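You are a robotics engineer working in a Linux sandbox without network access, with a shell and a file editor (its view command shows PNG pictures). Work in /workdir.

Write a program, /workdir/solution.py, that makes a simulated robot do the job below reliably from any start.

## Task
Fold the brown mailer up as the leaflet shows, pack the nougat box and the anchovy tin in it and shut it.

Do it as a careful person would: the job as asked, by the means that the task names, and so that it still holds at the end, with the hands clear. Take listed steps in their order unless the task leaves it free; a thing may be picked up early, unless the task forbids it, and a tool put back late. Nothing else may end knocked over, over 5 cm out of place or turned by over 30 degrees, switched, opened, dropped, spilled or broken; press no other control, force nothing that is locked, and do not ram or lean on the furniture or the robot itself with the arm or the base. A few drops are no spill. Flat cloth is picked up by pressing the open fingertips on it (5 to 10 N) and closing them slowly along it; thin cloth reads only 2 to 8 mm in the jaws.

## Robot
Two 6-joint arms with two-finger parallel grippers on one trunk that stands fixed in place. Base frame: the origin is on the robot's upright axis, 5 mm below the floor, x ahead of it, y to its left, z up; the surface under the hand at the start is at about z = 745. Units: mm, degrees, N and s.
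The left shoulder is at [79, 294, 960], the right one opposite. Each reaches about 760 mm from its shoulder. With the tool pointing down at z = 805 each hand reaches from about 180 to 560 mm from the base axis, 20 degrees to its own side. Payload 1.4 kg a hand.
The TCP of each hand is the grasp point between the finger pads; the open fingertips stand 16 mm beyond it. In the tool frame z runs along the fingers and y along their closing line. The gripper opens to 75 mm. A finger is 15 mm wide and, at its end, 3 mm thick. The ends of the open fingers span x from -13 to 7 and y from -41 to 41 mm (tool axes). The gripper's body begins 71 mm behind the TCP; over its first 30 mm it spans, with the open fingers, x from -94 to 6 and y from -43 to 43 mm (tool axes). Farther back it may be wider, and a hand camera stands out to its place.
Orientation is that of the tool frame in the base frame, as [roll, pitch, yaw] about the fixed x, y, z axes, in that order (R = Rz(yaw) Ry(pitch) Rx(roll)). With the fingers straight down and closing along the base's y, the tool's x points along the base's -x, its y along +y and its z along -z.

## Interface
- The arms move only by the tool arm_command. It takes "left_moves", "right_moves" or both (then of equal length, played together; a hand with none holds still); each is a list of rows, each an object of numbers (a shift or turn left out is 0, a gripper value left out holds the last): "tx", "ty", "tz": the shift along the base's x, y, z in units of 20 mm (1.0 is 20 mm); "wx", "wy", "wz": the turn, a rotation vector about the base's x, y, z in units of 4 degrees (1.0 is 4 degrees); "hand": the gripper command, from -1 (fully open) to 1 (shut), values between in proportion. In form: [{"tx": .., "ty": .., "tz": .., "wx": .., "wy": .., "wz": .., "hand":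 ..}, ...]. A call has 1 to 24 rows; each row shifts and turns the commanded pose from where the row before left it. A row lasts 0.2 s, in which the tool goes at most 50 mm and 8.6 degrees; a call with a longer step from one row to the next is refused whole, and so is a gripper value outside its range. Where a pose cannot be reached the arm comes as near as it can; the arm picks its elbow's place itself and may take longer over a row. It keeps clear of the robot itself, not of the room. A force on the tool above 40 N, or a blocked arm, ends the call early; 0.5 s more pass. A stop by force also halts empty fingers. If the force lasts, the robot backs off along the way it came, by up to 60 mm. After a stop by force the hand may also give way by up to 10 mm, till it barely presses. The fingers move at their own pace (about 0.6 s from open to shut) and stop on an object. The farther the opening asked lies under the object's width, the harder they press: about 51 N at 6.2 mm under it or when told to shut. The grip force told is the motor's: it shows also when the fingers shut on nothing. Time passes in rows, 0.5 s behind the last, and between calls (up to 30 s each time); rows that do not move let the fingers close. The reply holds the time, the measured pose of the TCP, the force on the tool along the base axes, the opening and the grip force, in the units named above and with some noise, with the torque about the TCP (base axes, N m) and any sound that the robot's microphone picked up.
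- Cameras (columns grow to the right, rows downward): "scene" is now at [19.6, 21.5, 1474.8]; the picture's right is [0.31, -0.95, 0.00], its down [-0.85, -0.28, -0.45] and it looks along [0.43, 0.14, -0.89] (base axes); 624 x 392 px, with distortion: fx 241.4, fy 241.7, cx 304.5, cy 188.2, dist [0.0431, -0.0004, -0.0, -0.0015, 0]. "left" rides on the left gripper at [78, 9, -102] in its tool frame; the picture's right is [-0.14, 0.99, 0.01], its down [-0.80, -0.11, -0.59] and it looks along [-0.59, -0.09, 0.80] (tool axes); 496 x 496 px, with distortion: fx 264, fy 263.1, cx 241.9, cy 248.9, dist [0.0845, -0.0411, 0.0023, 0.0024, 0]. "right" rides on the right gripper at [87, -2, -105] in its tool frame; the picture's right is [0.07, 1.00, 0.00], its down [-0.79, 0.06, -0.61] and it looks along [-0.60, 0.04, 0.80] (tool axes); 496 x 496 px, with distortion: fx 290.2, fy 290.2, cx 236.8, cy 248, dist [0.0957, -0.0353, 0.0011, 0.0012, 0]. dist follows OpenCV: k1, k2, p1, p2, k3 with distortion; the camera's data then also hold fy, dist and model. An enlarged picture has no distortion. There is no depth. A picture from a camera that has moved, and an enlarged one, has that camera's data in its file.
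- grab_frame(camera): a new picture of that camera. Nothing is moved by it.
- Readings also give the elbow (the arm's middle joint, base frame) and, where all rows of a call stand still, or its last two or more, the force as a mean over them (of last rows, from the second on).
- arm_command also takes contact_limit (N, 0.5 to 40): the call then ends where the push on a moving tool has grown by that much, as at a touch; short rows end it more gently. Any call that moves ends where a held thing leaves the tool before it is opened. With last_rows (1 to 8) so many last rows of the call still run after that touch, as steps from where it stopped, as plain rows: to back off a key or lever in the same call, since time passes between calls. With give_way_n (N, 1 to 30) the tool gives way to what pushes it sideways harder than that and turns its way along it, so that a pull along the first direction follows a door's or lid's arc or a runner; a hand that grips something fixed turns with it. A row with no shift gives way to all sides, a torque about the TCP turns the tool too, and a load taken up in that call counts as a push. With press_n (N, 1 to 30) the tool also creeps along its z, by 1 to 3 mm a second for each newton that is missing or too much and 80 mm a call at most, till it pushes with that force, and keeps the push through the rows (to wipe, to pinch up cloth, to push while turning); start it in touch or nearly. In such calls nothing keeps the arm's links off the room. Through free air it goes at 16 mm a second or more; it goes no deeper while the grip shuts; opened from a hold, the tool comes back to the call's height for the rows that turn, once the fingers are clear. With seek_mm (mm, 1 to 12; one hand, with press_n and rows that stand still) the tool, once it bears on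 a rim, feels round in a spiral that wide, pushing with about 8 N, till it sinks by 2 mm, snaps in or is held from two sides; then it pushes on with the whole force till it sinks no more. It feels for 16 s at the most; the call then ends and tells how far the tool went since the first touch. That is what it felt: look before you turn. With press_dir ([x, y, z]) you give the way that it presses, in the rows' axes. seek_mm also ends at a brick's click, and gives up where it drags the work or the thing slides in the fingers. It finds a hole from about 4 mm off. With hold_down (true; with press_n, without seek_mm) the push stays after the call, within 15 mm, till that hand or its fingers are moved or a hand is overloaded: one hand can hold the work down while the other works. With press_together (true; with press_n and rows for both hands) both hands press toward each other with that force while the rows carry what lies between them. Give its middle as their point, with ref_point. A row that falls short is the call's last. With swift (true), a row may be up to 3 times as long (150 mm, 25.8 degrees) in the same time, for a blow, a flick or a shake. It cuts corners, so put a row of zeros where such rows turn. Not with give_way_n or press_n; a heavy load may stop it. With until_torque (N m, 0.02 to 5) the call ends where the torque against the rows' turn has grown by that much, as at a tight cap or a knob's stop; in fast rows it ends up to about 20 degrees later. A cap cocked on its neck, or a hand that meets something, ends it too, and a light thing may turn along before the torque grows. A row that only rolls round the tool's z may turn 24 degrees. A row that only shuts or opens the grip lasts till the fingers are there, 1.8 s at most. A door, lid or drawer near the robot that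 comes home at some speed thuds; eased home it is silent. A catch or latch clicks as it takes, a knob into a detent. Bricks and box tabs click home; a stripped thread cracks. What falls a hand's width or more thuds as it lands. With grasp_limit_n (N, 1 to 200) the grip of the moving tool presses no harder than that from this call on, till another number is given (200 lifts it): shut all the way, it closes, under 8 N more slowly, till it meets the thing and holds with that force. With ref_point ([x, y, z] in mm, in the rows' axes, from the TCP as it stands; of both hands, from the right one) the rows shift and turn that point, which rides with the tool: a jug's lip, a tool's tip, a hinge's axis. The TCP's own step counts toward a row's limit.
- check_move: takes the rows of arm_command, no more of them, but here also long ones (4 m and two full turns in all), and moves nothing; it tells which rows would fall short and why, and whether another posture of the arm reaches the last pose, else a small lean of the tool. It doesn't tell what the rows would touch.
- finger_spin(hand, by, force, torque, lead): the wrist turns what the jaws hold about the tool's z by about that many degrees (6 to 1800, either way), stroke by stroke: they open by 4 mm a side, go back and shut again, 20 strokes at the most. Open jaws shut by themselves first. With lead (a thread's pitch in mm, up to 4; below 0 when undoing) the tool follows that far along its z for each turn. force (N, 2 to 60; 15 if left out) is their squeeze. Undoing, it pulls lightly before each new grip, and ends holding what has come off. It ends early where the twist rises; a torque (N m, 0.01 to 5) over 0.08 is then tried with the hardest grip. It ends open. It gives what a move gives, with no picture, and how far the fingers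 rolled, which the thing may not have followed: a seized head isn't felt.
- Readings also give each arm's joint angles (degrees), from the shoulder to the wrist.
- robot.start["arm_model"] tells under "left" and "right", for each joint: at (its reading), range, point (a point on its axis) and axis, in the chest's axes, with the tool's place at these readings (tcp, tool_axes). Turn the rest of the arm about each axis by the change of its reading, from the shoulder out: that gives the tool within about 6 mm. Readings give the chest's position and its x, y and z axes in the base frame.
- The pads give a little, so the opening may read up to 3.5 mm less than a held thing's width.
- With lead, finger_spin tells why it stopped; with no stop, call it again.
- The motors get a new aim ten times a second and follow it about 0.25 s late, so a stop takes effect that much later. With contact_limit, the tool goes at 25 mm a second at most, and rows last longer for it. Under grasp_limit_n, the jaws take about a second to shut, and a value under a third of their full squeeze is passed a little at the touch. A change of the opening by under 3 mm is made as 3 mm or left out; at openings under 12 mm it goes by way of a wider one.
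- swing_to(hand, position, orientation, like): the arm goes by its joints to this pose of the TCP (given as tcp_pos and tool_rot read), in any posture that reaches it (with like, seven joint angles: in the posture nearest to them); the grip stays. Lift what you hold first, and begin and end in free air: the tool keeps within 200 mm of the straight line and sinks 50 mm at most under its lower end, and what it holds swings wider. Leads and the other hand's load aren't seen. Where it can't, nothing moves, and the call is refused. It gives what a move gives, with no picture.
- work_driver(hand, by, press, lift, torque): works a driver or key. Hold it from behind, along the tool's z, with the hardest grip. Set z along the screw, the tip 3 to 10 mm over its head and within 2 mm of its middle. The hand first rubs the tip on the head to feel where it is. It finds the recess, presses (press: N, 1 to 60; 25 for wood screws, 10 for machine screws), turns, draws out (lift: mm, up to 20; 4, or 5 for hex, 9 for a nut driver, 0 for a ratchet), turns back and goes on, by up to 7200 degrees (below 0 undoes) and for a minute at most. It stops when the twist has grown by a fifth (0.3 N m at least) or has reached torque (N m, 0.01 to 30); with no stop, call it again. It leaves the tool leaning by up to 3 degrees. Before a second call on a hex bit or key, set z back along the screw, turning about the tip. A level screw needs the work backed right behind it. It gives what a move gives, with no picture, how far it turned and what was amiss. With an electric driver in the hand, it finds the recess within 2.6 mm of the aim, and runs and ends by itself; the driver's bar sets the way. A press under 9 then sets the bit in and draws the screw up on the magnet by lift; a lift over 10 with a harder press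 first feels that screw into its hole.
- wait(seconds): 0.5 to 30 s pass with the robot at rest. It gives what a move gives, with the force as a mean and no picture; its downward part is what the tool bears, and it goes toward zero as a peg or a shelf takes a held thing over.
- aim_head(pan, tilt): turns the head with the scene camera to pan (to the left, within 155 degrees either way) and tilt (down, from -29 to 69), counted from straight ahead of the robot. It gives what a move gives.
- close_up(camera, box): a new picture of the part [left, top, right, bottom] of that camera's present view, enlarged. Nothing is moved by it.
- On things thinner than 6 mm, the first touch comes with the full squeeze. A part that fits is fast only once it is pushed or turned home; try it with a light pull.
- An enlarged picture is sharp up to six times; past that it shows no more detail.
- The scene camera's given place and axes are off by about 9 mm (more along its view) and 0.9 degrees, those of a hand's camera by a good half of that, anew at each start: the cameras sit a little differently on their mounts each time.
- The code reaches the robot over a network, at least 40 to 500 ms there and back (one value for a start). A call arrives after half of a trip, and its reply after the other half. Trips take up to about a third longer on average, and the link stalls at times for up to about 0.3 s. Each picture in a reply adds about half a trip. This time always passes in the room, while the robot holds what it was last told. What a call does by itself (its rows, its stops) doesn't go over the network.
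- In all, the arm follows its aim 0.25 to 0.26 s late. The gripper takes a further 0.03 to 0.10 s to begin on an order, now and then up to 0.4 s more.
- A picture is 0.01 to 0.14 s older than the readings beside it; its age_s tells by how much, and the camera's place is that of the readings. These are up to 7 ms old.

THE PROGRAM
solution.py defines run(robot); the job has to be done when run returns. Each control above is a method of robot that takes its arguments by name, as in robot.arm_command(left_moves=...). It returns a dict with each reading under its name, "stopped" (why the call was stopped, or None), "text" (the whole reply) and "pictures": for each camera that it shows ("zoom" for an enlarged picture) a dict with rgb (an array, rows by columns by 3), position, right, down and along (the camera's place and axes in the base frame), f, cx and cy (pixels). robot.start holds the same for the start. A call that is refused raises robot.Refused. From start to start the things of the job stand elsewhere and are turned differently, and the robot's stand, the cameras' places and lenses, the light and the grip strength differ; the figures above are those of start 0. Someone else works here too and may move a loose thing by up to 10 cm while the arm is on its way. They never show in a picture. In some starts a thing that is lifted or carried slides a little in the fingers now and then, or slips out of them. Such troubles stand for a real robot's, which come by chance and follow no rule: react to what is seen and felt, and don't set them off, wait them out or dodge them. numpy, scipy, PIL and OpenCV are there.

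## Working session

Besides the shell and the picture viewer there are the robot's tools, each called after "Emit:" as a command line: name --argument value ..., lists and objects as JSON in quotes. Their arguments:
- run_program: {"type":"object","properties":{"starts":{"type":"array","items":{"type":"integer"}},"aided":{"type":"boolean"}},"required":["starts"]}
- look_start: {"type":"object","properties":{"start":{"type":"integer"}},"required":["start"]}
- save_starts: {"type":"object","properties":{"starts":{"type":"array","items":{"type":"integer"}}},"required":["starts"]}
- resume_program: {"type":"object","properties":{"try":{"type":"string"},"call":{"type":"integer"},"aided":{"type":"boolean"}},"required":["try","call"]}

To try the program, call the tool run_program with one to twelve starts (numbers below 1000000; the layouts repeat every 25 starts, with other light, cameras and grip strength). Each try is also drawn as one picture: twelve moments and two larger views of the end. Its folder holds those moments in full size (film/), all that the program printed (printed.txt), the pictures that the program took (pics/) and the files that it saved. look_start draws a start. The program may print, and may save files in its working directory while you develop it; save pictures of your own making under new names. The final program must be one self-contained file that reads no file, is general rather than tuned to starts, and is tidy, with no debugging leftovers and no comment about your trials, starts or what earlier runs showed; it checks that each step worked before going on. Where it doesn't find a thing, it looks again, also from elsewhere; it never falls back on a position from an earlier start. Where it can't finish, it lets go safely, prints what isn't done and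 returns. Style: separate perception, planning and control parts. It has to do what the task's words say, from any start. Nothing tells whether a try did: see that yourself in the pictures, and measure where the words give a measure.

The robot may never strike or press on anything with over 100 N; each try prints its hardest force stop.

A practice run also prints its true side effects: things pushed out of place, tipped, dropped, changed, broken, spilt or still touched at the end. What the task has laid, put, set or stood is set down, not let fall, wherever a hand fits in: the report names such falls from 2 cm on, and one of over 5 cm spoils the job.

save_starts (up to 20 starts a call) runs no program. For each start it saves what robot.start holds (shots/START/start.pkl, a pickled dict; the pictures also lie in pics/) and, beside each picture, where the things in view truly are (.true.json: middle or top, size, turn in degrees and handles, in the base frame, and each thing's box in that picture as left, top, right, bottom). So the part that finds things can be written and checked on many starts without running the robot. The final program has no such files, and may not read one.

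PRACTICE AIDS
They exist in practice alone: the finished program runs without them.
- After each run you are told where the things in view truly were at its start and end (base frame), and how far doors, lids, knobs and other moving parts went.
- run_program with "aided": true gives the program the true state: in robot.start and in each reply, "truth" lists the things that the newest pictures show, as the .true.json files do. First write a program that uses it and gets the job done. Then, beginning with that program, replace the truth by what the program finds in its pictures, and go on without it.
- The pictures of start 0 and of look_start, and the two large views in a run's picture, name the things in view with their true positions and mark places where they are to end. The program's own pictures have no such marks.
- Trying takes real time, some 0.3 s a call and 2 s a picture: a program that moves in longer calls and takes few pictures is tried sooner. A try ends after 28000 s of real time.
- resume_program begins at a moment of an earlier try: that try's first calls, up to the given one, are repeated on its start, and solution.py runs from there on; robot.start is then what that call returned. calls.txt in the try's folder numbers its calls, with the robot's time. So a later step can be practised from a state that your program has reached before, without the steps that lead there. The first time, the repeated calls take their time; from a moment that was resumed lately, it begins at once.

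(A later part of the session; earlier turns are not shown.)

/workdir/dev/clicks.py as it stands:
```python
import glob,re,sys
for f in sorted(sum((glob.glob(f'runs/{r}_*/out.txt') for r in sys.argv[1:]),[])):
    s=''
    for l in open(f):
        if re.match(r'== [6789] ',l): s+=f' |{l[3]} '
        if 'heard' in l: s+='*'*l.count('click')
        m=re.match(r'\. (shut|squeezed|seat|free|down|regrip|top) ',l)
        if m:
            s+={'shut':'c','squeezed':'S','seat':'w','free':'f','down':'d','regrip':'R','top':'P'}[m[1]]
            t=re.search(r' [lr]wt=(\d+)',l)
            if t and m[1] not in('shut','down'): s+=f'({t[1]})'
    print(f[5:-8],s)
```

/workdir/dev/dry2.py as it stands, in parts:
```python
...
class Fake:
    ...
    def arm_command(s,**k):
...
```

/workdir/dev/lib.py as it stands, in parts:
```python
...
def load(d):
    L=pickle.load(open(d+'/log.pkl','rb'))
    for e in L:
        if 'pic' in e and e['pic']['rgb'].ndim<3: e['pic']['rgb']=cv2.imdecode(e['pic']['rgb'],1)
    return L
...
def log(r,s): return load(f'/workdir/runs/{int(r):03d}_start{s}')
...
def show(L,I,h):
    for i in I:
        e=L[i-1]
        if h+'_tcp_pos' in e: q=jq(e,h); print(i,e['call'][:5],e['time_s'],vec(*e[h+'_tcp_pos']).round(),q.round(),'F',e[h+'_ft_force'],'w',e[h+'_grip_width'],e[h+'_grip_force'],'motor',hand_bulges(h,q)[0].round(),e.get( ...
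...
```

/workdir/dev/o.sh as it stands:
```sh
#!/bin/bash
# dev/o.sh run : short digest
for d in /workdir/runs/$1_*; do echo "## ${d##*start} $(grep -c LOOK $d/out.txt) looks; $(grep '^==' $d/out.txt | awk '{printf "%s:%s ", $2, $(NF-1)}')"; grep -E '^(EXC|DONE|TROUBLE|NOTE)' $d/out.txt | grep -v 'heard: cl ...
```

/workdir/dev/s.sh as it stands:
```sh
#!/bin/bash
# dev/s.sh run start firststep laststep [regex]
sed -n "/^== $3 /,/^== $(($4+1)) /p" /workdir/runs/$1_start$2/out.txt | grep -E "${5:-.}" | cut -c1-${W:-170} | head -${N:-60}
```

Emit:
run_program --starts '[2000,2102,1206,2305,77,92,84,99]' --aided true

```text
start 2000: the program ran to its end; ended at 1541 s after 765 calls; force stops 0; side effects: none; picture: runs/079_start2000/film.png
truly, at the start (base frame, mm): brown mailer middle [375.0, 78.0, 747.0], turned -71.0 degrees; nougat box middle [330.0, 462.0, 754.0], turned 44.0 degrees; brown mailer inside top [379.0, 80.0, 748.0], turned -71.0 degrees; anchovy tin middle [382.0, -292.0, 755.0], turned 9.0 degrees; brown mailer right front ear middle [334.0, -56.0, 747.0], turned to -0.0 degrees (shut 90.0, open 0.0); brown mailer right outer wall middle [416.0, -39.0, 747.0], turned to -0.0 degrees (shut 90.0, open 0.0); brown mailer right wall top middle [427.0, -71.0, 747.0], turned to 0.0 degrees (shut 90.0, open 0.0); brown mailer right inner wall middle [438.0, -102.0, 747.0], turned to 0.0 degrees (shut 90.0, open 0.0); brown mailer front wall middle [296.0, 51.0, 747.0], turned to 0.0 degrees (shut 90.0, open 0.0); brown mailer right back ear middle [491.0, -2.0, 747.0], turned to -0.0 degrees (shut 90.0, open 0.0); brown mailer left front ear middle [259.0, 158.0, 747.0], turned to -0.0 degrees (shut 90.0, open 0.0); brown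 mailer left outer wall middle [334.0, 195.0, 747.0], turned to -0.0 degrees (shut 90.0, open 0.0); brown mailer left wall top middle [323.0, 227.0, 747.0], turned to 0.0 degrees (shut 90.0, open 0.0); brown mailer left inner wall middle [312.0, 259.0, 747.0], turned to 0.0 degrees (shut 90.0, open 0.0); brown mailer back wall middle [455.0, 106.0, 747.0], turned to -0.0 degrees (shut 90.0, open 0.0); brown mailer left back ear middle [416.0, 213.0, 747.0], turned to 0.0 degrees (shut 90.0, open 0.0)
truly, at the end (base frame, mm): brown mailer left front ear middle [316.0, -29.0, 776.0], turned to 89.5 degrees (shut 90.0, open 0.0); brown mailer left wall top middle [315.0, 2.0, 808.0], turned to 92.6 degrees (shut 90.0, open 0.0); brown mailer front wall middle [406.0, -53.0, 777.0], turned to 89.1 degrees (shut 90.0, open 0.0); brown mailer tuck flap middle [406.0, -50.0, 776.0], turned to 88.3 degrees (shut 90.0, open 0.0); brown mailer left lid wing middle [325.0, 3.0, 783.0], turned to 93.3 degrees (shut 90.0, open 0.0); brown mailer left outer wall middle [312.0, 2.0, 777.0], turned to 89.6 degrees (shut 90.0, open 0.0); brown mailer left inner wall middle [319.0, 2.0, 777.0], turned to 86.7 degrees (shut 90.0, open 0.0); brown mailer lid middle [406.0, 2.0, 805.0], turned to 91.3 degrees (shut 90.0, open 0.0); brown mailer left back ear middle [316.0, 32.0, 775.0], turned to 89.5 degrees (shut 90.0, open 0.0); brown mailer right front ear middle [496.0, -29.0, 776.0], turned to 89.5 degrees (shut 90.0, open 0.0); brown mailer right wall top middle [496.0, 2.0, 808.0], turned to 91.9 degrees (shut 90.0, open 0.0); brown mailer back wall middle [406.0, 55.0, 777.0], turned to 91.2 degrees (shut 90.0, open 0.0); brown mailer right lid wing middle [487.0, 3.0, 783.0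], turned to 91.8 degrees (shut 90.0, open 0.0); mailer leaflet middle [630.0, -290.0, 878.0], turned -102.0 degrees; brown mailer right inner wall middle [492.0, 2.0, 778.0], turned to 87.4 degrees (shut 90.0, open 0.0); brown mailer right outer wall middle [499.0, 2.0, 777.0], turned to 89.6 degrees (shut 90.0, open 0.0)
truly, parts that move: brown mailer right front ear turns from 90 (shut) to 0 (open) degrees: -0 at the start, -75.2 to 155.1 on the way, 89.5 at the end; brown mailer right outer wall turns from 90 (shut) to 0 (open) degrees: -0 at the start, -0.1 to 90.5 on the way, 89.6 at the end; brown mailer right wall top turns from 90 (shut) to 0 (open) degrees: 0 at the start, -0.5 to 98.1 on the way, 91.9 at the end; brown mailer right inner wall turns from 90 (shut) to 0 (open) degrees: 0 at the start, -0.7 to 107.8 on the way, 87.4 at the end; brown mailer front wall turns from 90 (shut) to 0 (open) degrees: 0 at the start, 0 to 160.1 on the way, 89.1 at the end; brown mailer right back ear turns from 90 (shut) to 0 (open) degrees: -0 at the start, -75 to 146.1 on the way, 89.5 at the end; brown mailer left front ear turns from 90 (shut) to 0 (open) degrees: -0 at the start, -75.2 to 149.5 on the way, 89.5 at the end; brown mailer left outer wall turns from 90 (shut) to 0 (open) degrees: -0 at the start, -0 to 90.4 on the way, 89.6 at the end

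start 2102: the program ran to its end; ended at 1418 s after 804 calls; force stops 0; side effects: none; picture: runs/079_start2102/film.png
truly, at the start (base frame, mm): brown mailer middle [462.0, 202.0, 738.0], turned -100.0 degrees; nougat box middle [468.0, 491.0, 745.0], turned 17.0 degrees; brown mailer inside top [465.0, 201.0, 740.0], turned -100.0 degrees; anchovy tin middle [459.0, -78.0, 746.0], turned 162.0 degrees; brown mailer left front ear middle [400.0, 329.0, 738.0], turned to -0.0 degrees (shut 90.0, open 0.0); brown mailer right front ear middle [359.0, 105.0, 738.0], turned to -0.0 degrees (shut 90.0, open 0.0); brown mailer right inner wall middle [427.0, 14.0, 738.0], turned to 0.0 degrees (shut 90.0, open 0.0); brown mailer left inner wall middle [496.0, 390.0, 738.0], turned to 0.0 degrees (shut 90.0, open 0.0); brown mailer right wall top middle [433.0, 47.0, 738.0], turned to 0.0 degrees (shut 90.0, open 0.0); brown mailer left wall top middle [490.0, 357.0, 738.0], turned to 0.0 degrees (shut 90.0, open 0.0); brown mailer left outer wall middle [484.0, 324.0, 738.0], turned to -0.0 degrees (shut 90.0, open 0.0); brown mailer right outer wall middle [439.0, 80.0, 738.0], turned to -0.0 degrees (shut 90.0, open 0.0); brown mailer front wall middle [379.0, 217.0, 738.0], turned to 0.0 degrees (shut 90.0, open 0.0); brown mailer right back ear middle [523.0, 75.0, 738.0], turned to -0.0 degrees (shut 90.0, open 0.0); brown mailer left back ear middle [564.0, 299.0, 738.0], turned to 0.0 degrees (shut 90.0, open 0.0); brown mailer back wall middle [545.0, 187.0, 738.0], turned to -0.0 degrees (shut 90.0, open 0.0)
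truly, at the end (base frame, mm): brown mailer left wall top middle [345.0, 9.0, 799.0], turned to 92.8 degrees (shut 90.0, open 0.0); brown mailer front wall middle [435.0, -45.0, 768.0], turned to 89.4 degrees (shut 90.0, open 0.0); brown mailer tuck flap middle [435.0, -42.0, 768.0], turned to 88.1 degrees (shut 90.0, open 0.0); brown mailer left lid wing middle [354.0, 10.0, 775.0], turned to 92.5 degrees (shut 90.0, open 0.0); brown mailer left outer wall middle [341.0, 9.0, 769.0], turned to 89.6 degrees (shut 90.0, open 0.0); brown mailer left inner wall middle [349.0, 9.0, 769.0], turned to 86.5 degrees (shut 90.0, open 0.0); brown mailer lid middle [435.0, 10.0, 797.0], turned to 91.5 degrees (shut 90.0, open 0.0); brown mailer right front ear middle [525.0, -20.0, 768.0], turned to 89.5 degrees (shut 90.0, open 0.0); brown mailer right wall top middle [525.0, 10.0, 799.0], turned to 92.5 degrees (shut 90.0, open 0.0); brown mailer back wall middle [435.0, 63.0, 769.0], turned to 91.0 degrees (shut 90.0, open 0.0); brown mailer right lid wing middle [515.0, 11.0, 775.0], turned to 93.9 degrees (shut 90.0, open 0.0); brown mailer right inner wall middle [521.0, 10.0, 769.0], turned to 86.8 degrees (shut 90.0, open 0.0); brown mailer right outer wall middle [528.0, 10.0, 769.0], turned to 89.6 degrees (shut 90.0, open 0.0)
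truly, parts that move: brown mailer left front ear turns from 90 (shut) to 0 (open) degrees: -0 at the start, -74 to 144.2 on the way, 89.5 at the end; brown mailer right front ear turns from 90 (shut) to 0 (open) degrees: -0 at the start, -74 to 141.6 on the way, 89.5 at the end; brown mailer right inner wall turns from 90 (shut) to 0 (open) degrees: 0 at the start, -1 to 108.6 on the way, 86.8 at the end; brown mailer left inner wall turns from 90 (shut) to 0 (open) degrees: 0 at the start, -1.4 to 109.9 on the way, 86.5 at the end; brown mailer right wall top turns from 90 (shut) to 0 (open) degrees: 0 at the start, -0.9 to 99.5 on the way, 92.5 at the end; brown mailer left wall top turns from 90 (shut) to 0 (open) degrees: 0 at the start, -1.5 to 99.7 on the way, 92.8 at the end; brown mailer left outer wall turns from 90 (shut) to 0 (open) degrees: -0 at the start, -0.1 to 90.4 on the way, 89.6 at the end; brown mailer right outer wall turns from 90 (shut) to 0 (open) degrees: -0 at the start, -0 to 90.4 on the way, 89.6 at the end

start 1206: the program ran to its end; ended at 1683 s after 836 calls; force stops 0; side effects: none; picture: runs/079_start1206/film.png
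truly, at the start (base frame, mm): brown mailer middle [292.0, 138.0, 743.0], turned -70.0 degrees; nougat box middle [241.0, 533.0, 750.0], turned -19.0 degrees; brown mailer inside top [295.0, 139.0, 744.0], turned -70.0 degrees; anchovy tin middle [387.0, -98.0, 750.0], turned 12.0 degrees; brown mailer right front ear middle [251.0, 3.0, 743.0], turned to -0.0 degrees (shut 90.0, open 0.0); brown mailer right outer wall middle [333.0, 21.0, 743.0], turned to -0.0 degrees (shut 90.0, open 0.0); brown mailer left back ear middle [332.0, 273.0, 743.0], turned to 0.0 degrees (shut 90.0, open 0.0); brown mailer front wall middle [212.0, 109.0, 743.0], turned to 0.0 degrees (shut 90.0, open 0.0); brown mailer left inner wall middle [228.0, 318.0, 743.0], turned to 0.0 degrees (shut 90.0, open 0.0); brown mailer left wall top middle [239.0, 286.0, 743.0], turned to 0.0 degrees (shut 90.0, open 0.0); brown mailer right wall top middle [344.0, -11.0, 743.0], turned to 0.0 degrees (shut 90.0, open 0.0); brown mailer left outer wall middle [250.0, 254.0, 743.0], turned to -0.0 degrees (shut 90.0, open 0.0); brown mailer left lid wing middle [415.0, 292.0, 743.0], turned to 0.0 degrees (shut 90.0, open 0.0); brown mailer right inner wall middle [356.0, -42.0, 743.0], turned to 0.0 degrees (shut 90.0, open 0.0); brown mailer right back ear middle [408.0, 58.0, 743.0], turned to -0.0 degrees (shut 90.0, open 0.0); brown mailer back wall middle [371.0, 166.0, 743.0], turned to -0.0 degrees (shut 90.0, open 0.0)
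truly, at the end (base frame, mm): brown mailer left front ear middle [325.0, -28.0, 772.0], turned to 89.5 degrees (shut 90.0, open 0.0); brown mailer left wall top middle [325.0, 3.0, 803.0], turned to 92.9 degrees (shut 90.0, open 0.0); brown mailer front wall middle [415.0, -51.0, 773.0], turned to 89.4 degrees (shut 90.0, open 0.0); brown mailer tuck flap middle [415.0, -48.0, 772.0], turned to 88.1 degrees (shut 90.0, open 0.0); brown mailer left lid wing middle [333.0, 4.0, 779.0], turned to 91.4 degrees (shut 90.0, open 0.0); brown mailer left outer wall middle [321.0, 3.0, 773.0], turned to 89.6 degrees (shut 90.0, open 0.0); brown mailer left inner wall middle [328.0, 3.0, 773.0], turned to 86.5 degrees (shut 90.0, open 0.0); brown mailer lid middle [415.0, 3.0, 801.0], turned to 91.5 degrees (shut 90.0, open 0.0); brown mailer right front ear middle [505.0, -27.0, 772.0], turned to 89.5 degrees (shut 90.0, open 0.0); brown mailer right wall top middle [505.0, 3.0, 803.0], turned to 92.7 degrees (shut 90.0, open 0.0); brown mailer back wall middle [415.0, 56.0, 773.0], turned to 91.0 degrees (shut 90.0, open 0.0); brown mailer right lid wing middle [497.0, 4.0, 779.0], turned to 89.0 degrees (shut 90.0, open 0.0); brown mailer right inner wall middle [501.0, 3.0, 773.0], turned to 86.7 degrees (shut 90.0, open 0.0); brown mailer right outer wall middle [508.0, 3.0, 773.0], turned to 89.6 degrees (shut 90.0, open 0.0); mailer leaflet middle [659.0, -139.0, 874.0], turned -91.0 degrees
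truly, parts that move: brown mailer right front ear turns from 90 (shut) to 0 (open) degrees: -0 at the start, -73.8 to 147.3 on the way, 89.5 at the end; brown mailer right outer wall turns from 90 (shut) to 0 (open) degrees: -0 at the start, -0 to 90.4 on the way, 89.6 at the end; brown mailer left back ear turns from 90 (shut) to 0 (open) degrees: 0 at the start, -70.8 to 146.3 on the way, 89.5 at the end; brown mailer front wall turns from 90 (shut) to 0 (open) degrees: 0 at the start, 0 to 159.6 on the way, 89.4 at the end; brown mailer left inner wall turns from 90 (shut) to 0 (open) degrees: 0 at the start, 0 to 109.8 on the way, 86.5 at the end; brown mailer left wall top turns from 90 (shut) to 0 (open) degrees: 0 at the start, 0 to 99.6 on the way, 92.9 at the end; brown mailer right wall top turns from 90 (shut) to 0 (open) degrees: 0 at the start, -0.1 to 99.5 on the way, 92.7 at the end; brown mailer left outer wall turns from 90 (shut) to 0 (open) degrees: -0 at the start, -0 to 90.4 on the way, 89.6 at the end

start 2305: the program ran to its end; ended at 1426 s after 808 calls; force stops 0; side effects: none; picture: runs/079_start2305/film.png
truly, at the start (base frame, mm): brown mailer middle [450.0, -121.0, 748.0], turned -107.0 degrees; nougat box middle [595.0, 168.0, 755.0], turned 126.0 degrees; brown mailer inside top [454.0, -122.0, 750.0], turned -107.0 degrees; anchovy tin middle [374.0, -380.0, 756.0], turned -35.0 degrees; brown mailer right front ear middle [337.0, -205.0, 748.0], turned to -0.0 degrees (shut 90.0, open 0.0); brown mailer right inner wall middle [394.0, -304.0, 748.0], turned to 0.0 degrees (shut 90.0, open 0.0); brown mailer right wall top middle [404.0, -272.0, 748.0], turned to 0.0 degrees (shut 90.0, open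 0.0); brown mailer right outer wall middle [414.0, -239.0, 748.0], turned to -0.0 degrees (shut 90.0, open 0.0); brown mailer front wall middle [370.0, -96.0, 748.0], turned to 0.0 degrees (shut 90.0, open 0.0); brown mailer right back ear middle [496.0, -254.0, 748.0], turned to -0.0 degrees (shut 90.0, open 0.0); piston middle [388.0, 671.0, 771.0], turned -46.0 degrees; brown mailer back wall middle [531.0, -146.0, 748.0], turned to -0.0 degrees (shut 90.0, open 0.0); brown mailer right lid wing middle [580.0, -270.0, 748.0], turned to 0.0 degrees (shut 90.0, open 0.0); steel barrel middle [528.0, 643.0, 792.0], turned -44.0 degrees; brown mailer left front ear middle [404.0, 12.0, 748.0], turned to -0.0 degrees (shut 90.0, open 0.0); brown mailer left outer wall middle [487.0, -2.0, 748.0], turned to -0.0 degrees (shut 90.0, open 0.0)
truly, at the end (base frame, mm): brown mailer left wall top middle [338.0, -1.0, 809.0], turned to 92.5 degrees (shut 90.0, open 0.0); brown mailer front wall middle [429.0, -53.0, 778.0], turned to 89.3 degrees (shut 90.0, open 0.0); brown mailer tuck flap middle [429.0, -50.0, 777.0], turned to 88.1 degrees (shut 90.0, open 0.0); brown mailer left lid wing middle [346.0, 1.0, 784.0], turned to 89.0 degrees (shut 90.0, open 0.0); brown mailer left outer wall middle [335.0, -1.0, 779.0], turned to 89.6 degrees (shut 90.0, open 0.0); brown mailer left inner wall middle [342.0, -1.0, 779.0], turned to 86.9 degrees (shut 90.0, open 0.0); brown mailer lid middle [428.0, 2.0, 807.0], turned to 91.5 degrees (shut 90.0, open 0.0); brown mailer right front ear middle [519.0, -27.0, 777.0], turned to 89.5 degrees (shut 90.0, open 0.0); brown mailer right wall top middle [518.0, 4.0, 809.0], turned to 92.3 degrees (shut 90.0, open 0.0); brown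 mailer back wall middle [427.0, 55.0, 779.0], turned to 91.1 degrees (shut 90.0, open 0.0); brown mailer right lid wing middle [511.0, 4.0, 784.0], turned to 89.0 degrees (shut 90.0, open 0.0); brown mailer right inner wall middle [515.0, 3.0, 779.0], turned to 87.0 degrees (shut 90.0, open 0.0); brown mailer right outer wall middle [522.0, 4.0, 779.0], turned to 89.6 degrees (shut 90.0, open 0.0); piston middle [388.0, 671.0, 771.0], turned -46.0 degrees; steel barrel middle [528.0, 643.0, 792.0], turned -44.0 degrees
truly, parts that move: brown mailer right front ear turns from 90 (shut) to 0 (open) degrees: -0 at the start, -74.1 to 149.8 on the way, 89.5 at the end; brown mailer right inner wall turns from 90 (shut) to 0 (open) degrees: 0 at the start, 0 to 110.1 on the way, 87 at the end; brown mailer right wall top turns from 90 (shut) to 0 (open) degrees: 0 at the start, 0 to 99.2 on the way, 92.3 at the end; brown mailer right outer wall turns from 90 (shut) to 0 (open) degrees: -0 at the start, -0 to 90.5 on the way, 89.6 at the end; brown mailer front wall turns from 90 (shut) to 0 (open) degrees: 0 at the start, 0 to 159.8 on the way, 89.3 at the end; brown mailer right back ear turns from 90 (shut) to 0 (open) degrees: -0 at the start, -74.9 to 144.5 on the way, 89.5 at the end; brown mailer back wall turns from 90 (shut) to 0 (open) degrees: -0 at the start, -0 to 160 on the way, 91.1 at the end; brown mailer right lid wing turns from 90 (shut) to 0 (open) degrees: 0 at the start, 0 to 150.9 on the way, 89 at the end

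start 77: the program ran to its end; ended at 1497 s after 760 calls; force stops 0; side effects: none; picture: runs/079_start77/film.png
truly, at the start (base frame, mm): brown mailer middle [462.0, 202.0, 738.0], turned -100.0 degrees; nougat box middle [468.0, 491.0, 745.0], turned 17.0 degrees; brown mailer inside top [465.0, 201.0, 740.0], turned -100.0 degrees; anchovy tin middle [459.0, -78.0, 746.0], turned 162.0 degrees; brown mailer left front ear middle [400.0, 329.0, 738.0], turned to -0.0 degrees (shut 90.0, open 0.0); brown mailer left wall top middle [490.0, 357.0, 738.0], turned to 0.0 degrees (shut 90.0, open 0.0); brown mailer left inner wall middle [496.0, 390.0, 738.0], turned to 0.0 degrees (shut 90.0, open 0.0); brown mailer left outer wall middle [484.0, 324.0, 738.0], turned to -0.0 degrees (shut 90.0, open 0.0); brown mailer front wall middle [379.0, 217.0, 738.0], turned to 0.0 degrees (shut 90.0, open 0.0); brown mailer left back ear middle [564.0, 299.0, 738.0], turned to 0.0 degrees (shut 90.0, open 0.0); brown mailer back wall middle [545.0, 187.0, 738.0], turned to -0.0 degrees (shut 90.0, open 0.0); brown mailer right front ear middle [359.0, 105.0, 738.0], turned to -0.0 degrees (shut 90.0, open 0.0); brown mailer left lid wing middle [645.0, 274.0, 738.0], turned to 0.0 degrees (shut 90.0, open 0.0); brown mailer right outer wall middle [439.0, 80.0, 738.0], turned to -0.0 degrees (shut 90.0, open 0.0); brown mailer lid middle [626.0, 172.0, 738.0], turned to -0.0 degrees (shut 90.0, open 0.0); brown mailer right wall top middle [433.0, 47.0, 738.0], turned to 0.0 degrees (shut 90.0, open 0.0)
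truly, at the end (base frame, mm): brown mailer left wall top middle [338.0, 16.0, 799.0], turned to 92.8 degrees (shut 90.0, open 0.0); brown mailer front wall middle [429.0, -37.0, 768.0], turned to 89.4 degrees (shut 90.0, open 0.0); brown mailer tuck flap middle [429.0, -34.0, 768.0], turned to 88.1 degrees (shut 90.0, open 0.0); brown mailer left lid wing middle [347.0, 17.0, 775.0], turned to 91.8 degrees (shut 90.0, open 0.0); brown mailer left outer wall middle [335.0, 16.0, 769.0], turned to 89.6 degrees (shut 90.0, open 0.0); brown mailer left inner wall middle [342.0, 16.0, 769.0], turned to 86.5 degrees (shut 90.0, open 0.0); brown mailer lid middle [428.0, 18.0, 797.0], turned to 91.5 degrees (shut 90.0, open 0.0); brown mailer right front ear middle [519.0, -12.0, 768.0], turned to 89.5 degrees (shut 90.0, open 0.0); brown mailer back wall middle [428.0, 71.0, 769.0], turned to 91.0 degrees (shut 90.0, open 0.0); brown mailer right wall top middle [519.0, 19.0, 799.0], turned to 92.6 degrees (shut 90.0, open 0.0); brown mailer right lid wing middle [510.0, 20.0, 774.0], turned to 90.6 degrees (shut 90.0, open 0.0); brown mailer right inner wall middle [515.0, 19.0, 769.0], turned to 86.8 degrees (shut 90.0, open 0.0); brown mailer right outer wall middle [522.0, 19.0, 769.0], turned to 89.6 degrees (shut 90.0, open 0.0)
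truly, parts that move: brown mailer left front ear turns from 90 (shut) to 0 (open) degrees: -0 at the start, -74.2 to 147.1 on the way, 89.5 at the end; brown mailer left wall top turns from 90 (shut) to 0 (open) degrees: 0 at the start, -0.4 to 99.8 on the way, 92.8 at the end; brown mailer left inner wall turns from 90 (shut) to 0 (open) degrees: 0 at the start, -0.5 to 105 on the way, 86.5 at the end; brown mailer left outer wall turns from 90 (shut) to 0 (open) degrees: -0 at the start, -0 to 90.4 on the way, 89.6 at the end; brown mailer front wall turns from 90 (shut) to 0 (open) degrees: 0 at the start, 0 to 159.8 on the way, 89.4 at the end; brown mailer left back ear turns from 90 (shut) to 0 (open) degrees: 0 at the start, -71.9 to 146 on the way, 89.5 at the end; brown mailer back wall turns from 90 (shut) to 0 (open) degrees: -0 at the start, -0 to 159.1 on the way, 91 at the end; brown mailer right front ear turns from 90 (shut) to 0 (open) degrees: -0 at the start, -74.2 to 145.5 on the way, 89.5 at the end

start 92: the program ran to its end; ended at 1331 s after 747 calls; force stops 1, the hardest at 40 N; side effects: none; picture: runs/079_start92/film.png
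truly, at the start (base frame, mm): brown mailer middle [408.0, -27.0, 741.0], turned -93.0 degrees; nougat box middle [372.0, -348.0, 748.0], turned -54.0 degrees; brown mailer inside top [412.0, -27.0, 742.0], turned -93.0 degrees; anchovy tin middle [442.0, 347.0, 750.0], turned 32.0 degrees; brown mailer left front ear middle [331.0, 91.0, 741.0], turned to -0.0 degrees (shut 90.0, open 0.0); brown mailer left outer wall middle [415.0, 97.0, 741.0], turned to -0.0 degrees (shut 90.0, open 0.0); brown mailer left wall top middle [417.0, 130.0, 741.0], turned to 0.0 degrees (shut 90.0, open 0.0); brown mailer left inner wall middle [419.0, 164.0, 741.0], turned to 0.0 degrees (shut 90.0, open 0.0); brown mailer front wall middle [324.0, -22.0, 741.0], turned to 0.0 degrees (shut 90.0, open 0.0); brown mailer right front ear middle [318.0, -136.0, 741.0], turned to -0.0 degrees (shut 90.0, open 0.0); brown mailer left back ear middle [497.0, 82.0, 741.0], turned to 0.0 degrees (shut 90.0, open 0.0); brown mailer right outer wall middle [401.0, -151.0, 741.0], turned to -0.0 degrees (shut 90.0, open 0.0); brown mailer right wall top middle [399.0, -185.0, 741.0], turned to -0.0 degrees (shut 90.0, open 0.0); brown mailer back wall middle [492.0, -32.0, 741.0], turned to -0.0 degrees (shut 90.0, open 0.0); brown mailer right inner wall middle [397.0, -218.0, 741.0], turned to 0.0 degrees (shut 90.0, open 0.0); brown mailer left lid wing middle [581.0, 67.0, 741.0], turned to 0.0 degrees (shut 90.0, open 0.0)
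truly, at the end (base frame, mm): brown mailer left front ear middle [316.0, -27.0, 770.0], turned to 89.5 degrees (shut 90.0, open 0.0); brown mailer left wall top middle [317.0, 3.0, 802.0], turned to 92.8 degrees (shut 90.0, open 0.0); brown mailer front wall middle [406.0, -53.0, 771.0], turned to 89.3 degrees (shut 90.0, open 0.0); brown mailer tuck flap middle [406.0, -50.0, 770.0], turned to 88.1 degrees (shut 90.0, open 0.0); brown mailer left lid wing middle [324.0, 4.0, 777.0], turned to 89.0 degrees (shut 90.0, open 0.0); brown mailer left outer wall middle [313.0, 3.0, 772.0], turned to 89.6 degrees (shut 90.0, open 0.0); brown mailer left inner wall middle [320.0, 3.0, 772.0], turned to 86.5 degrees (shut 90.0, open 0.0); brown mailer lid middle [407.0, 2.0, 800.0], turned to 91.5 degrees (shut 90.0, open 0.0); steel barrel middle [334.0, 630.0, 788.0], turned -46.0 degrees; brown mailer left back ear middle [317.0, 33.0, 770.0], turned to 89.5 degrees (shut 90.0, open 0.0); brown mailer right front ear middle [496.0, -31.0, 770.0], turned to 89.5 degrees (shut 90.0, open 0.0); brown mailer right wall top middle [497.0, 0.0, 802.0], turned to 92.8 degrees (shut 90.0, open 0.0); brown mailer back wall middle [408.0, 55.0, 772.0], turned to 91.1 degrees (shut 90.0, open 0.0); brown mailer right lid wing middle [488.0, 1.0, 777.0], turned to 91.0 degrees (shut 90.0, open 0.0); brown mailer right inner wall middle [493.0, 0.0, 772.0], turned to 86.6 degrees (shut 90.0, open 0.0); brown mailer right outer wall middle [500.0, 0.0, 772.0], turned to 89.6 degrees (shut 90.0, open 0.0)
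truly, parts that move: brown mailer left front ear turns from 90 (shut) to 0 (open) degrees: -0 at the start, -75.1 to 144.2 on the way, 89.5 at the end; brown mailer left outer wall turns from 90 (shut) to 0 (open) degrees: -0 at the start, -0 to 90.4 on the way, 89.6 at the end; brown mailer left wall top turns from 90 (shut) to 0 (open) degrees: 0 at the start, 0 to 99.7 on the way, 92.8 at the end; brown mailer left inner wall turns from 90 (shut) to 0 (open) degrees: 0 at the start, 0 to 105.5 on the way, 86.5 at the end; brown mailer front wall turns from 90 (shut) to 0 (open) degrees: 0 at the start, 0 to 160.1 on the way, 89.3 at the end; brown mailer right front ear turns from 90 (shut) to 0 (open) degrees: -0 at the start, -75.1 to 148.9 on the way, 89.5 at the end; brown mailer left back ear turns from 90 (shut) to 0 (open) degrees: 0 at the start, -73.6 to 150 on the way, 89.5 at the end; brown mailer right outer wall turns from 90 (shut) to 0 (open) degrees: -0 at the start, -0 to 90.4 on the way, 89.6 at the end

start 84: the program ran to its end; ended at 1346 s after 763 calls; force stops 0; side effects: none; picture: runs/079_start84/film.png
truly, at the start (base frame, mm): brown mailer middle [362.0, 42.0, 746.0], turned -78.0 degrees; nougat box middle [373.0, -394.0, 753.0], turned 135.0 degrees; brown mailer inside top [366.0, 43.0, 747.0], turned -78.0 degrees; anchovy tin middle [453.0, 316.0, 755.0], turned -49.0 degrees; brown mailer left outer wall middle [337.0, 164.0, 746.0], turned to -0.0 degrees (shut 90.0, open 0.0); brown mailer left wall top middle [330.0, 197.0, 746.0], turned to 0.0 degrees (shut 90.0, open 0.0); brown mailer right front ear middle [304.0, -86.0, 746.0], turned to -0.0 degrees (shut 90.0, open 0.0); brown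 mailer left inner wall middle [324.0, 230.0, 746.0], turned to 0.0 degrees (shut 90.0, open 0.0); brown mailer left back ear middle [421.0, 171.0, 746.0], turned to 0.0 degrees (shut 90.0, open 0.0); brown mailer right wall top middle [394.0, -112.0, 746.0], turned to -0.0 degrees (shut 90.0, open 0.0); brown mailer right inner wall middle [401.0, -145.0, 746.0], turned to 0.0 degrees (shut 90.0, open 0.0); brown mailer right outer wall middle [388.0, -79.0, 746.0], turned to -0.0 degrees (shut 90.0, open 0.0); brown mailer left front ear middle [258.0, 137.0, 746.0], turned to -0.0 degrees (shut 90.0, open 0.0); brown mailer back wall middle [445.0, 60.0, 746.0], turned to -0.0 degrees (shut 90.0, open 0.0); brown mailer left lid wing middle [505.0, 179.0, 746.0], turned to 0.0 degrees (shut 90.0, open 0.0); brown mailer front wall middle [280.0, 25.0, 746.0], turned to 0.0 degrees (shut 90.0, open 0.0)
truly, at the end (base frame, mm): brown mailer middle [409.0, 9.0, 746.0], turned 0.0 degrees; brown mailer left wall top middle [319.0, 8.0, 807.0], turned to 92.8 degrees (shut 90.0, open 0.0); brown mailer front wall middle [409.0, -46.0, 776.0], turned to 89.2 degrees (shut 90.0, open 0.0); brown mailer tuck flap middle [409.0, -43.0, 775.0], turned to 88.2 degrees (shut 90.0, open 0.0); brown mailer left lid wing middle [328.0, 9.0, 782.0], turned to 92.4 degrees (shut 90.0, open 0.0); brown mailer left outer wall middle [316.0, 8.0, 776.0], turned to 89.6 degrees (shut 90.0, open 0.0); brown mailer left inner wall middle [323.0, 8.0, 776.0], turned to 86.6 degrees (shut 90.0, open 0.0); brown mailer lid middle [409.0, 9.0, 804.0], turned to 91.3 degrees (shut 90.0, open 0.0); brown mailer left back ear middle [319.0, 38.0, 774.0], turned to 89.5 degrees (shut 90.0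, open 0.0); steel barrel middle [326.0, 645.0, 793.0], turned -144.0 degrees; brown mailer right front ear middle [499.0, -21.0, 775.0], turned to 89.5 degrees (shut 90.0, open 0.0); brown mailer right wall top middle [499.0, 9.0, 807.0], turned to 92.6 degrees (shut 90.0, open 0.0); brown mailer back wall middle [409.0, 62.0, 776.0], turned to 91.2 degrees (shut 90.0, open 0.0); brown mailer right lid wing middle [490.0, 10.0, 782.0], turned to 93.0 degrees (shut 90.0, open 0.0); brown mailer right inner wall middle [495.0, 9.0, 776.0], turned to 86.7 degrees (shut 90.0, open 0.0); brown mailer right outer wall middle [503.0, 9.0, 776.0], turned to 89.6 degrees (shut 90.0, open 0.0)
truly, parts that move: brown mailer left outer wall turns from 90 (shut) to 0 (open) degrees: -0 at the start, -0 to 90.4 on the way, 89.6 at the end; brown mailer left wall top turns from 90 (shut) to 0 (open) degrees: 0 at the start, -0.7 to 99.2 on the way, 92.8 at the end; brown mailer right front ear turns from 90 (shut) to 0 (open) degrees: -0 at the start, -75.7 to 146.2 on the way, 89.5 at the end; brown mailer left inner wall turns from 90 (shut) to 0 (open) degrees: 0 at the start, -0.8 to 109.8 on the way, 86.6 at the end; brown mailer left back ear turns from 90 (shut) to 0 (open) degrees: 0 at the start, -74.8 to 146.1 on the way, 89.5 at the end; brown mailer right wall top turns from 90 (shut) to 0 (open) degrees: -0 at the start, -0.1 to 98.7 on the way, 92.6 at the end; brown mailer right inner wall turns from 90 (shut) to 0 (open) degrees: 0 at the start, 0 to 101.9 on the way, 86.7 at the end; brown mailer right outer wall turns from 90 (shut) to 0 (open) degrees: -0 at the start, -0 to 90.4 on the way, 89.6 at the end

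start 99: the program ran to its end; ended at 1634 s after 776 calls; force stops 0; side effects: none; picture: runs/079_start99/film.png
truly, at the start (base frame, mm): brown mailer middle [464.0, 58.0, 735.0], turned -61.0 degrees; nougat box middle [554.0, 356.0, 742.0], turned 30.0 degrees; brown mailer inside top [468.0, 60.0, 736.0], turned -61.0 degrees; anchovy tin middle [545.0, -338.0, 743.0], turned -48.0 degrees; brown mailer right front ear middle [446.0, -81.0, 735.0], turned to -0.0 degrees (shut 90.0, open 0.0); brown mailer front wall middle [391.0, 18.0, 735.0], turned to 0.0 degrees (shut 90.0, open 0.0); steel barrel middle [253.0, 708.0, 781.0], turned -41.0 degrees; brown mailer right outer wall middle [524.0, -51.0, 735.0], turned to -0.0 degrees (shut 90.0, open 0.0); brown mailer left front ear middle [337.0, 118.0, 735.0], turned to -0.0 degrees (shut 90.0, open 0.0); brown mailer right wall top middle [540.0, -80.0, 735.0], turned to 0.0 degrees (shut 90.0, open 0.0); brown mailer right inner wall middle [556.0, -109.0, 735.0], turned to 0.0 degrees (shut 90.0, open 0.0); brown mailer left outer wall middle [405.0, 167.0, 735.0], turned to -0.0 degrees (shut 90.0, open 0.0); brown mailer left inner wall middle [372.0, 226.0, 735.0], turned to 0.0 degrees (shut 90.0, open 0.0); brown mailer right back ear middle [592.0, -2.0, 735.0], turned to -0.0 degrees (shut 90.0, open 0.0); brown mailer back wall middle [539.0, 99.0, 735.0], turned to -0.0 degrees (shut 90.0, open 0.0); brown mailer left wall top middle [388.0, 197.0, 735.0], turned to 0.0 degrees (shut 90.0, open 0.0)
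truly, at the end (base frame, mm): brown mailer left wall top middle [326.0, 0.0, 796.0], turned to 92.8 degrees (shut 90.0, open 0.0); brown mailer front wall middle [416.0, -54.0, 765.0], turned to 89.3 degrees (shut 90.0, open 0.0); brown mailer tuck flap middle [416.0, -51.0, 764.0], turned to 88.2 degrees (shut 90.0, open 0.0); brown mailer left lid wing middle [335.0, 1.0, 771.0], turned to 91.5 degrees (shut 90.0, open 0.0); brown mailer left outer wall middle [323.0, 0.0, 766.0], turned to 89.6 degrees (shut 90.0, open 0.0); brown mailer left inner wall middle [330.0, 0.0, 766.0], turned to 86.5 degrees (shut 90.0, open 0.0); brown mailer lid middle [416.0, 0.0, 794.0], turned to 91.4 degrees (shut 90.0, open 0.0); brown mailer right front ear middle [506.0, -30.0, 764.0], turned to 89.5 degrees (shut 90.0, open 0.0); brown mailer right wall top middle [506.0, 0.0, 796.0], turned to 92.3 degrees (shut 90.0, open 0.0); brown mailer right lid wing middle [497.0, 1.0, 771.0], turned to 93.6 degrees (shut 90.0, open 0.0); brown mailer back wall middle [416.0, 53.0, 766.0], turned to 91.1 degrees (shut 90.0, open 0.0); brown mailer right inner wall middle [503.0, 0.0, 766.0], turned to 87.0 degrees (shut 90.0, open 0.0); brown mailer right outer wall middle [510.0, 0.0, 766.0], turned to 89.6 degrees (shut 90.0, open 0.0); steel barrel middle [253.0, 708.0, 781.0], turned -41.0 degrees
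truly, parts that move: brown mailer right front ear turns from 90 (shut) to 0 (open) degrees: -0 at the start, -77 to 145.6 on the way, 89.5 at the end; brown mailer front wall turns from 90 (shut) to 0 (open) degrees: 0 at the start, 0 to 160.6 on the way, 89.3 at the end; brown mailer right outer wall turns from 90 (shut) to 0 (open) degrees: -0 at the start, -0 to 90.4 on the way, 89.6 at the end; brown mailer left front ear turns from 90 (shut) to 0 (open) degrees: -0 at the start, -77 to 145.7 on the way, 89.5 at the end; brown mailer right wall top turns from 90 (shut) to 0 (open) degrees: 0 at the start, 0 to 99.3 on the way, 92.3 at the end; brown mailer right inner wall turns from 90 (shut) to 0 (open) degrees: 0 at the start, 0 to 111.2 on the way, 87 at the end; brown mailer left outer wall turns from 90 (shut) to 0 (open) degrees: -0 at the start, -0 to 90.4 on the way, 89.6 at the end; brown mailer left inner wall turns from 90 (shut) to 0 (open) degrees: 0 at the start, -1.1 to 106.2 on the way, 86.5 at the end
```

```bash
cd /workdir && python3 dev/clicks.py 079; dev/o.sh 079 20 | grep -v "left the tool" | cut -c1-150
```

```text
079_start1206  |6 dcS(76)RRRwf(80)**P(94) |7 dcS(70)RRRwfP(93)S(77)RRRwf**P(95) |8  |9 
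079_start2000  |6 dcSR**w(81)fP(95) |7 dcS(69)R**w(81)fP(94) |8  |9 
079_start2102  |6 dcS(72)RRRwf(77)**P(95) |7 dcS(70)RRRwfP(93)S(76)RRRwf**P(95) |8  |9 
079_start2305  |6 dcS(70)RwfP(72)S(70)R**w(81)fP(95) |7 dcSR**w(81)fP(94) |8  |9 
079_start77  |6 dcSRR**w(81)fP(95) |7 dcS(75)RRRwf(79)**P(95) |8  |9 
079_start84  |6 dcS(78)RRRwf**P(94) |7 dcS(70)RRRwfP(93)S(77)RRRwf**P(95) |8  |9 
079_start92  |6 d**S(82)fP(94) |7 dcSRRRwf(79)**P(95) |8  |9 
079_start99  |6 dcS(70)RRRwfPSRRRwfP(72)S(77)RRRwf**P(95) |7 dc**S(81)fP(95) |8  |9 
## 1206 29 looks; 0:t0 1:t146 2:t273 3:t398 4:t629 5:t783 6:t1010 7:t1148 8:t1308 9:t1411 10:t1479 11:t1546 12:t1613 
NOTE 405 ['the right forearm leant on something, up to 5 N'] ['push_back_wall', 'push_round']
NOTE 408 ['the right forearm leant on something, up to 5 N'] ['raise_back_wall', 'push_back_wall']
NOTE 409 ['the right forearm leant on something, up to 5 N'] ['raise_back_wall', 'lift_off']
DONE
## 2000 25 looks; 0:t0 1:t148 2:t311 3:t385 4:t565 5:t718 6:t945 7:t1083 8:t1193 9:t1276 10:t1344 11:t1412 12:t1471 
TROUBLE the packet has slipped out of the jaws
DONE
## 2102 28 looks; 0:t0 1:t122 2:t225 3:t370 4:t507 5:t647 6:t842 7:t963 8:t1103 9:t1180 10:t1242 11:t1302 12:t1356 
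NOTE 382 ['the right forearm leant on something, up to 4 N'] ['push_back_wall', 'push_round']
NOTE 385 ['the right forearm leant on something, up to 5 N'] ['raise_back_wall', 'push_back_wall']
NOTE 386 ['the right forearm leant on something, up to 4 N'] ['raise_back_wall', 'lift_off']
DONE
## 2305 28 looks; 0:t0 1:t121 2:t231 3:t356 4:t467 5:t606 6:t846 7:t1005 8:t1096 9:t1191 10:t1252 11:t1308 12:t1364 
DONE
## 77 25 looks; 0:t0 1:t143 2:t260 3:t398 4:t522 5:t676 6:t901 7:t1036 8:t1149 9:t1232 10:t1300 11:t1367 12:t1427 
DONE
## 84 26 looks; 0:t0 1:t125 2:t226 3:t307 4:t445 5:t578 6:t771 7:t896 8:t1036 9:t1113 10:t1173 11:t1230 12:t1285 
NOTE 340 ['the right forearm leant on something, up to 4 N'] ['raise_back_wall', 'push_back_wall']
DONE
## 92 26 looks; 0:t0 1:t123 2:t225 3:t313 4:t424 5:t557 6:t754 7:t914 8:t1013 9:t1090 10:t1153 11:t1210 12:t1270 
NOTE 336 ['the right forearm leant on something, up to 4 N'] ['raise_back_wall', 'push_back_wall']
NOTE 518 ['stopped in row 1 (left hand): the force on the tool passed its limit at 40 N '] ['operation', 'roll_side']
TROUBLE a move was cut short: stopped in row 1 (left hand): the force on the tool passed its limit
DONE
## 99 26 looks; 0:t0 1:t153 2:t223 3:t318 4:t512 5:t671 6:t910 7:t1165 8:t1271 9:t1358 10:t1427 11:t1500 12:t1562 
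DONE
```

```bash
cd /workdir && mkdir -p bak/v6 && cp src/*.py bak/v6/ && N=24 dev/s.sh 079 84 7 7 'squeezed|regrip|seat|free|top|LOOK'; N=24 dev/s.sh 079 99 6 6 'squeezed|free|top|LOOK'; python3 - <<'E'
import pickle,glob
for d in sorted(glob.glob('runs/079*')):
    L=[e for e in pickle.load(open(d+'/log.pkl','rb')) if 'left_tcp_pos' in e]; o=[]
    for a,b in zip(L,L[1:]):
        if b['kw'].get('grasp_limit_n')==7:
            h='left' if 'left_moves' in b['kw'] else 'right'
            o.append(f"{h[0]}{a[h+'_grip_width']}/{a[h+'_grip_force']:.0f}>{b[h+'_grip_force']:.0f}")
    print(d[5:],*o)
E
```

```text
. squeezed #585 t953 l e[2 -1 0] F[0 1 1] w8.7 | 409 20 -90 liw=110 lwt=70
. regrip 43.0 #587 t955 l e[2 -1 0] F[0 1 1] w8.7 | 409 20 -90
. regrip 43.4 #589 t956 l e[2 -1 0] F[0 1 1] w8.7 | 409 20 -90
. regrip 42.7 #591 t958 l e[2 -1 0] F[0 1 1] w8.7 | 409 20 -90
. seat #593 t961 l e[-3 0 8] F[0 0 -15] w8.7 | 409 20 -90
. free #596 t966 l e[3 -2 1] F[0 0 0] w30.0 | 409 20 -90
. top [-0.6, 0.2, 23.3] #601 t982 l e[-5 2 -5] F[0 0 -22] w0.0 | 409 20 -90 liw=108 rwt=93
LOOK #604 t988 q0.94 412 20 -90 (+3 +0 -0 -0) lbe=90 low=89 lwt=91(70) liw=88(109)
. squeezed #608 t1003 l e[-2 0 -1] F[0 0 0] w8.7 | 408 21 -90 liw=104 lwt=77
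. regrip 42.3 #610 t1004 l e[-2 0 -1] F[0 0 0] w8.7 | 408 21 -90
. regrip 41.9 #612 t1006 l e[-2 0 -1] F[0 0 0] w8.7 | 408 21 -90
. regrip 42.3 #614 t1007 l e[-2 0 -1] F[0 0 0] w8.7 | 408 21 -90
. seat #616 t1011 l e[-3 1 8] F[0 0 -15] w8.7 | 408 21 -90
. free #619 t1015 l e[2 -3 1] F[0 0 0] w29.6 | 408 21 -90 liw=102
. top [0.0, -1.0, 23.5] #623 t1028 l e[-6 2 -9] F[0 0 -22] w0.0 | 408 21 -90 fw=89 liw=86 lwt=95
LOOK #626 t1035 q0.95 411 21 -91 (+3 -0 -0 -1) fw=87(89)
LOOK #480 t937 q0.97 416 22 -90 (-3 +4 +0 +0) bw=89 t=-15
NOTE 513 ['stopped in row 1 (right hand): the held thing left the tool'] ['operation', 'roll_side']
. squeezed #518 t1009 r e[2 1 1] F[-1 0 0] w8.6 | 421 22 -89 riw=111 rwt=70
. free #529 t1025 r e[5 3 3] F[0 0 0] w29.9 | 421 22 -89 riw=108
. top [0.2, 0.6, 23.7] #535 t1045 r e[-6 -2 -5] F[0 0 -21] w0.0 | 421 22 -89 lbe=86 lfe=86
LOOK #540 t1054 q0.97 418 25 -89 (-3 +3 +0 -0) bw=91 row=90 rwt=98(70) riw=79(107)
. squeezed #544 t1069 r e[-1 2 0] F[0 0 0] w8.6 | 422 22 -89 riw=111
. free #555 t1086 r e[5 2 2] F[0 0 0] w30.2 | 420 22 -89 riw=105
. top [0.4, 1.4, 22.8] #560 t1102 r e[-9 -3 -8] F[0 0 -23] w0.0 | 420 22 -89 riw=101 rwt=72
LOOK #563 t1109 q0.97 418 25 -89 (-2 +3 +0 -0) rwt=105(72) riw=83(102)
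. squeezed #567 t1123 r e[0 1 1] F[0 0 0] w8.6 | 421 21 -89 riw=104 rwt=77
. free #578 t1140 r e[4 1 3] F[0 0 0] w29.5 | 421 21 -89 riw=102
. top [-1.6, 1.0, 22.9] #583 t1156 r e[-9 -2 -10] F[0 0 -23] w0.0 | 421 21 -89 riw=86 rwt=95
LOOK #586 t1163 q0.96 418 24 -89 (-3 +3 +0 -0) rwt=106(95)
079_start1206 r8.8/42>43 l8.8/44>43 l8.5/44>43
079_start2000 r8.6/51>8 l8.6/51>8
079_start2102 r8.5/42>42 l8.5/42>42 l8.5/42>42
079_start2305 r8.9/40>9 r8.4/42>9 l8.6/42>8
079_start77 r8.9/41>41 l8.9/42>42
079_start84 r8.7/43>42 l8.7/43>43 l8.7/43>42
079_start92 l8.6/42>42
079_start99 r8.6/42>42 r8.6/44>44 r8.6/43>43
```

```bash
cd /workdir && grep -B7 -A6 TROUBLE runs/079_start2000/out.txt | cut -c1-170; grep -B5 -A3 TROUBLE runs/079_start92/out.txt | cut -c1-150; python3 - <<'E'
exec(open('dev/lib.py').read())
L=log(79,92); show(L,[492,495,500,505,510,513,515,516,517,518],'left')
E
```

```text
. placed #115 t191 l e[1 0 2] F[1 0 0] w48.8 | 375 78 -71
SAW #119 nou [335. 515. 745.9] 0 -> ([6.0, -6.0], 0) c0.65 true ([340.0, 509.0, 754.0], -1.0, 0)
LOOK #121 t208 q1.00 382 81 -70 (+7 +3 +0 +1)
SAW #125 anc [391.9 -286.1 745.9] 10 -> ([-3.0, -4.5], 0) c0.53 true ([382.0, -292.0, 755.0], 9.0, 0) right p15 [10 0] w13
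. picked #127 t224 r e[0 0 1] F[0 0 0] w44.5 | 375 78 -71
NOTE 129 ['stopped in row 12 (right hand): the held thing left the tool'] ['park', 'carry']
. carried #131 t235 r e[0 0 0] F[0 0 0] w1.1 | 375 78 -71
TROUBLE the packet has slipped out of the jaws
LOOK #136 t247 q1.00 382 81 -70 (+7 +3 +0 +1)
SAW #140 anc [388.9 -290.6 745.9] 10 -> ([-0.4, -21.6], 3) c0.53 true ([381.0, -315.0, 755.0], 12.0, 0) right p15 [10 0] w13
SAW #144 anc [388.5 -312.2 745.9] 13 -> ([-1.0, -1.7], -1) c0.53 true ([381.0, -315.0, 755.0], 12.0, 0) right p15 [13 0] w13
. picked #146 t270 r e[-1 1 0] F[0 0 0] w44.5 | 375 78 -71
. carried #150 t279 r e[-1 1 -1] F[0 0 0] w44.5 | 375 78 -71
. placed #162 t291 r e[2 -1 3] F[0 0 0] w44.5 | 375 78 -71
. lifted #489 t794 r e[-7 3 0] F[0 0 0] w0.0 | 406 -4 -89 tilt1 lbe=87
. outer #495 t810 r e[-3 2 1] F[0 1 0] w0.0 | 410 5 -89 lbe=90 lfe=90 rbe=89 row=79
. over #508 t822 r e[1 4 3] F[-1 0 -4] w46.0 | 409 5 -89 rfe=90 riw=18 row=90 rwt=100
. down #514 t827 r e[-2 0 -2] F[0 -1 -3] w46.3 | 409 5 -89 riw=52
NOTE 518 ['stopped in row 1 (left hand): the force on the tool passed its limit at 40 N '] ['operation', 'roll_side']
TROUBLE a move was cut short: stopped in row 1 (left hand): the force on the tool passed its limit
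NOTE 519 ['heard: click, click'] ['in_turn', 'withdraw']
LOOK #527 t854 q0.96 417 7 -89 (+7 +5 -0 +1) fw=87 row=90 rwt=97 riw=62
LOOK #534 t876 q0.96 407 1 -90 (+7 +5 -0 +1) rwt=99(80) riw=59(99)
492 arm_c 803.8 [405.  86. 769.] [-35.  32. 119.   3.  16.  34.] F [-1.7, 1.5, 11.1] w 2.3 36.1 motor [413.  53. 968.] 
500 arm_c 813.7 [405.  86. 768.] [-35.  32. 119.   2.  16.  34.] F [-1.1, 1.1, 11.2] w 2.3 36.4 motor [413.  54. 968.] 
505 arm_c 819.4 [405.  86. 768.] [-35.  32. 119.   3.  16.  34.] F [-1.6, 1.3, 12.4] w 2.3 36.8 motor [413.  53. 967.] 
510 arm_c 823.7 [405.  86. 768.] [-35.  32. 119.   3.  16.  34.] F [-1.2, 2.0, 11.7] w 2.3 37.7 motor [413.  53. 967.] 
513 arm_c 826.6 [405.  86. 768.] [-35.  32. 119.   2.  16.  34.] F [-1.2, 0.0, 11.6] w 2.3 36.7 motor [413.  53. 967.] 
515 arm_c 828.0 [405.  86. 768.] [-35.  32. 119.   2.  16.  34.] F [-1.4, 2.8, 11.5] w 2.3 36.0 motor [413.  53. 967.] 
516 arm_c 829.3 [406.  86. 768.] [-35.  32. 119.   3.  16.  34.] F [-1.8, 1.1, 11.0] w 2.3 36.7 motor [413.  53. 967.] 
517 arm_c 830.6 [406.  86. 768.] [-35.  32. 119.   3.  16.  34.] F [-1.4, 0.8, 10.8] w 2.3 37.0 motor [413.  53. 967.] 
518 arm_c 831.9 [409.  85. 771.] [-35.  32. 119.   2.  16.  34.] F [-1.0, -0.4, 3.1] w 2.3 36.1 motor [415.  54. 970.] 
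```

```bash
cd /workdir && tail -1 runs/079_start84/calls.txt | cut -c1-60; python3 - <<'E'
import pickle
L=pickle.load(open('runs/079_start84/log.pkl','rb')); print(len(L), L[583]['call'], L[583]['left_grip_force'])
E
cat > solution.py <<'E'
def run(robot):
    def g(ws,**k):
        r=robot.arm_command(left_moves=[{'hand':1-w/37.5} for w in ws],**k); return f"{r['left_grip_width']}/{r['left_grip_force']:.0f}"+('*' if r.get('heard') else '')
    def top():
        T={t['name']:t for t in robot.grab_frame(camera='left')['truth']}; return T['brown mailer left wall top']['now']
    tests={'w8':lambda:g([8]*10,grasp_limit_n=200),'o14w8':lambda:g([14]*4+[8]*8,grasp_limit_n=200),'o14,w8':lambda:(g([14]*4,grasp_limit_n=200),g([8]*8))[1],
     'o16w8.5':lambda:g([16]*5+[8.5]*8,grasp_limit_n=200),'w8.5':lambda:g([8.5]*10,grasp_limit_n=200),'w7.5':lambda:g([7.5]*10,grasp_limit_n=200),
     'l7x20':lambda:g([0]*20,grasp_limit_n=7),'l1':lambda:g([0]*6,grasp_limit_n=1),'l200,l7':lambda:g([0]*6,grasp_limit_n=200)+'>'+g([0]*6,grasp_limit_n=7),
     'o30l7':lambda:g([30]*4+[0]*16,grasp_limit_n=7),'o15l52,l7':lambda:g([15]*4+[0]*12,grasp_limit_n=52)+'>'+g([0]*6,grasp_limit_n=7)}
    for n,t in tests.items():
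        o=[]
        for _ in range(4):
            a=g([15]*4+[0]*13,grasp_limit_n=46); o.append(a.split('/')[1]+'>'+t())
        print(n,*o,top())
E
```

```text
763 1346.0 s wait
763 arm_command 43.1
```

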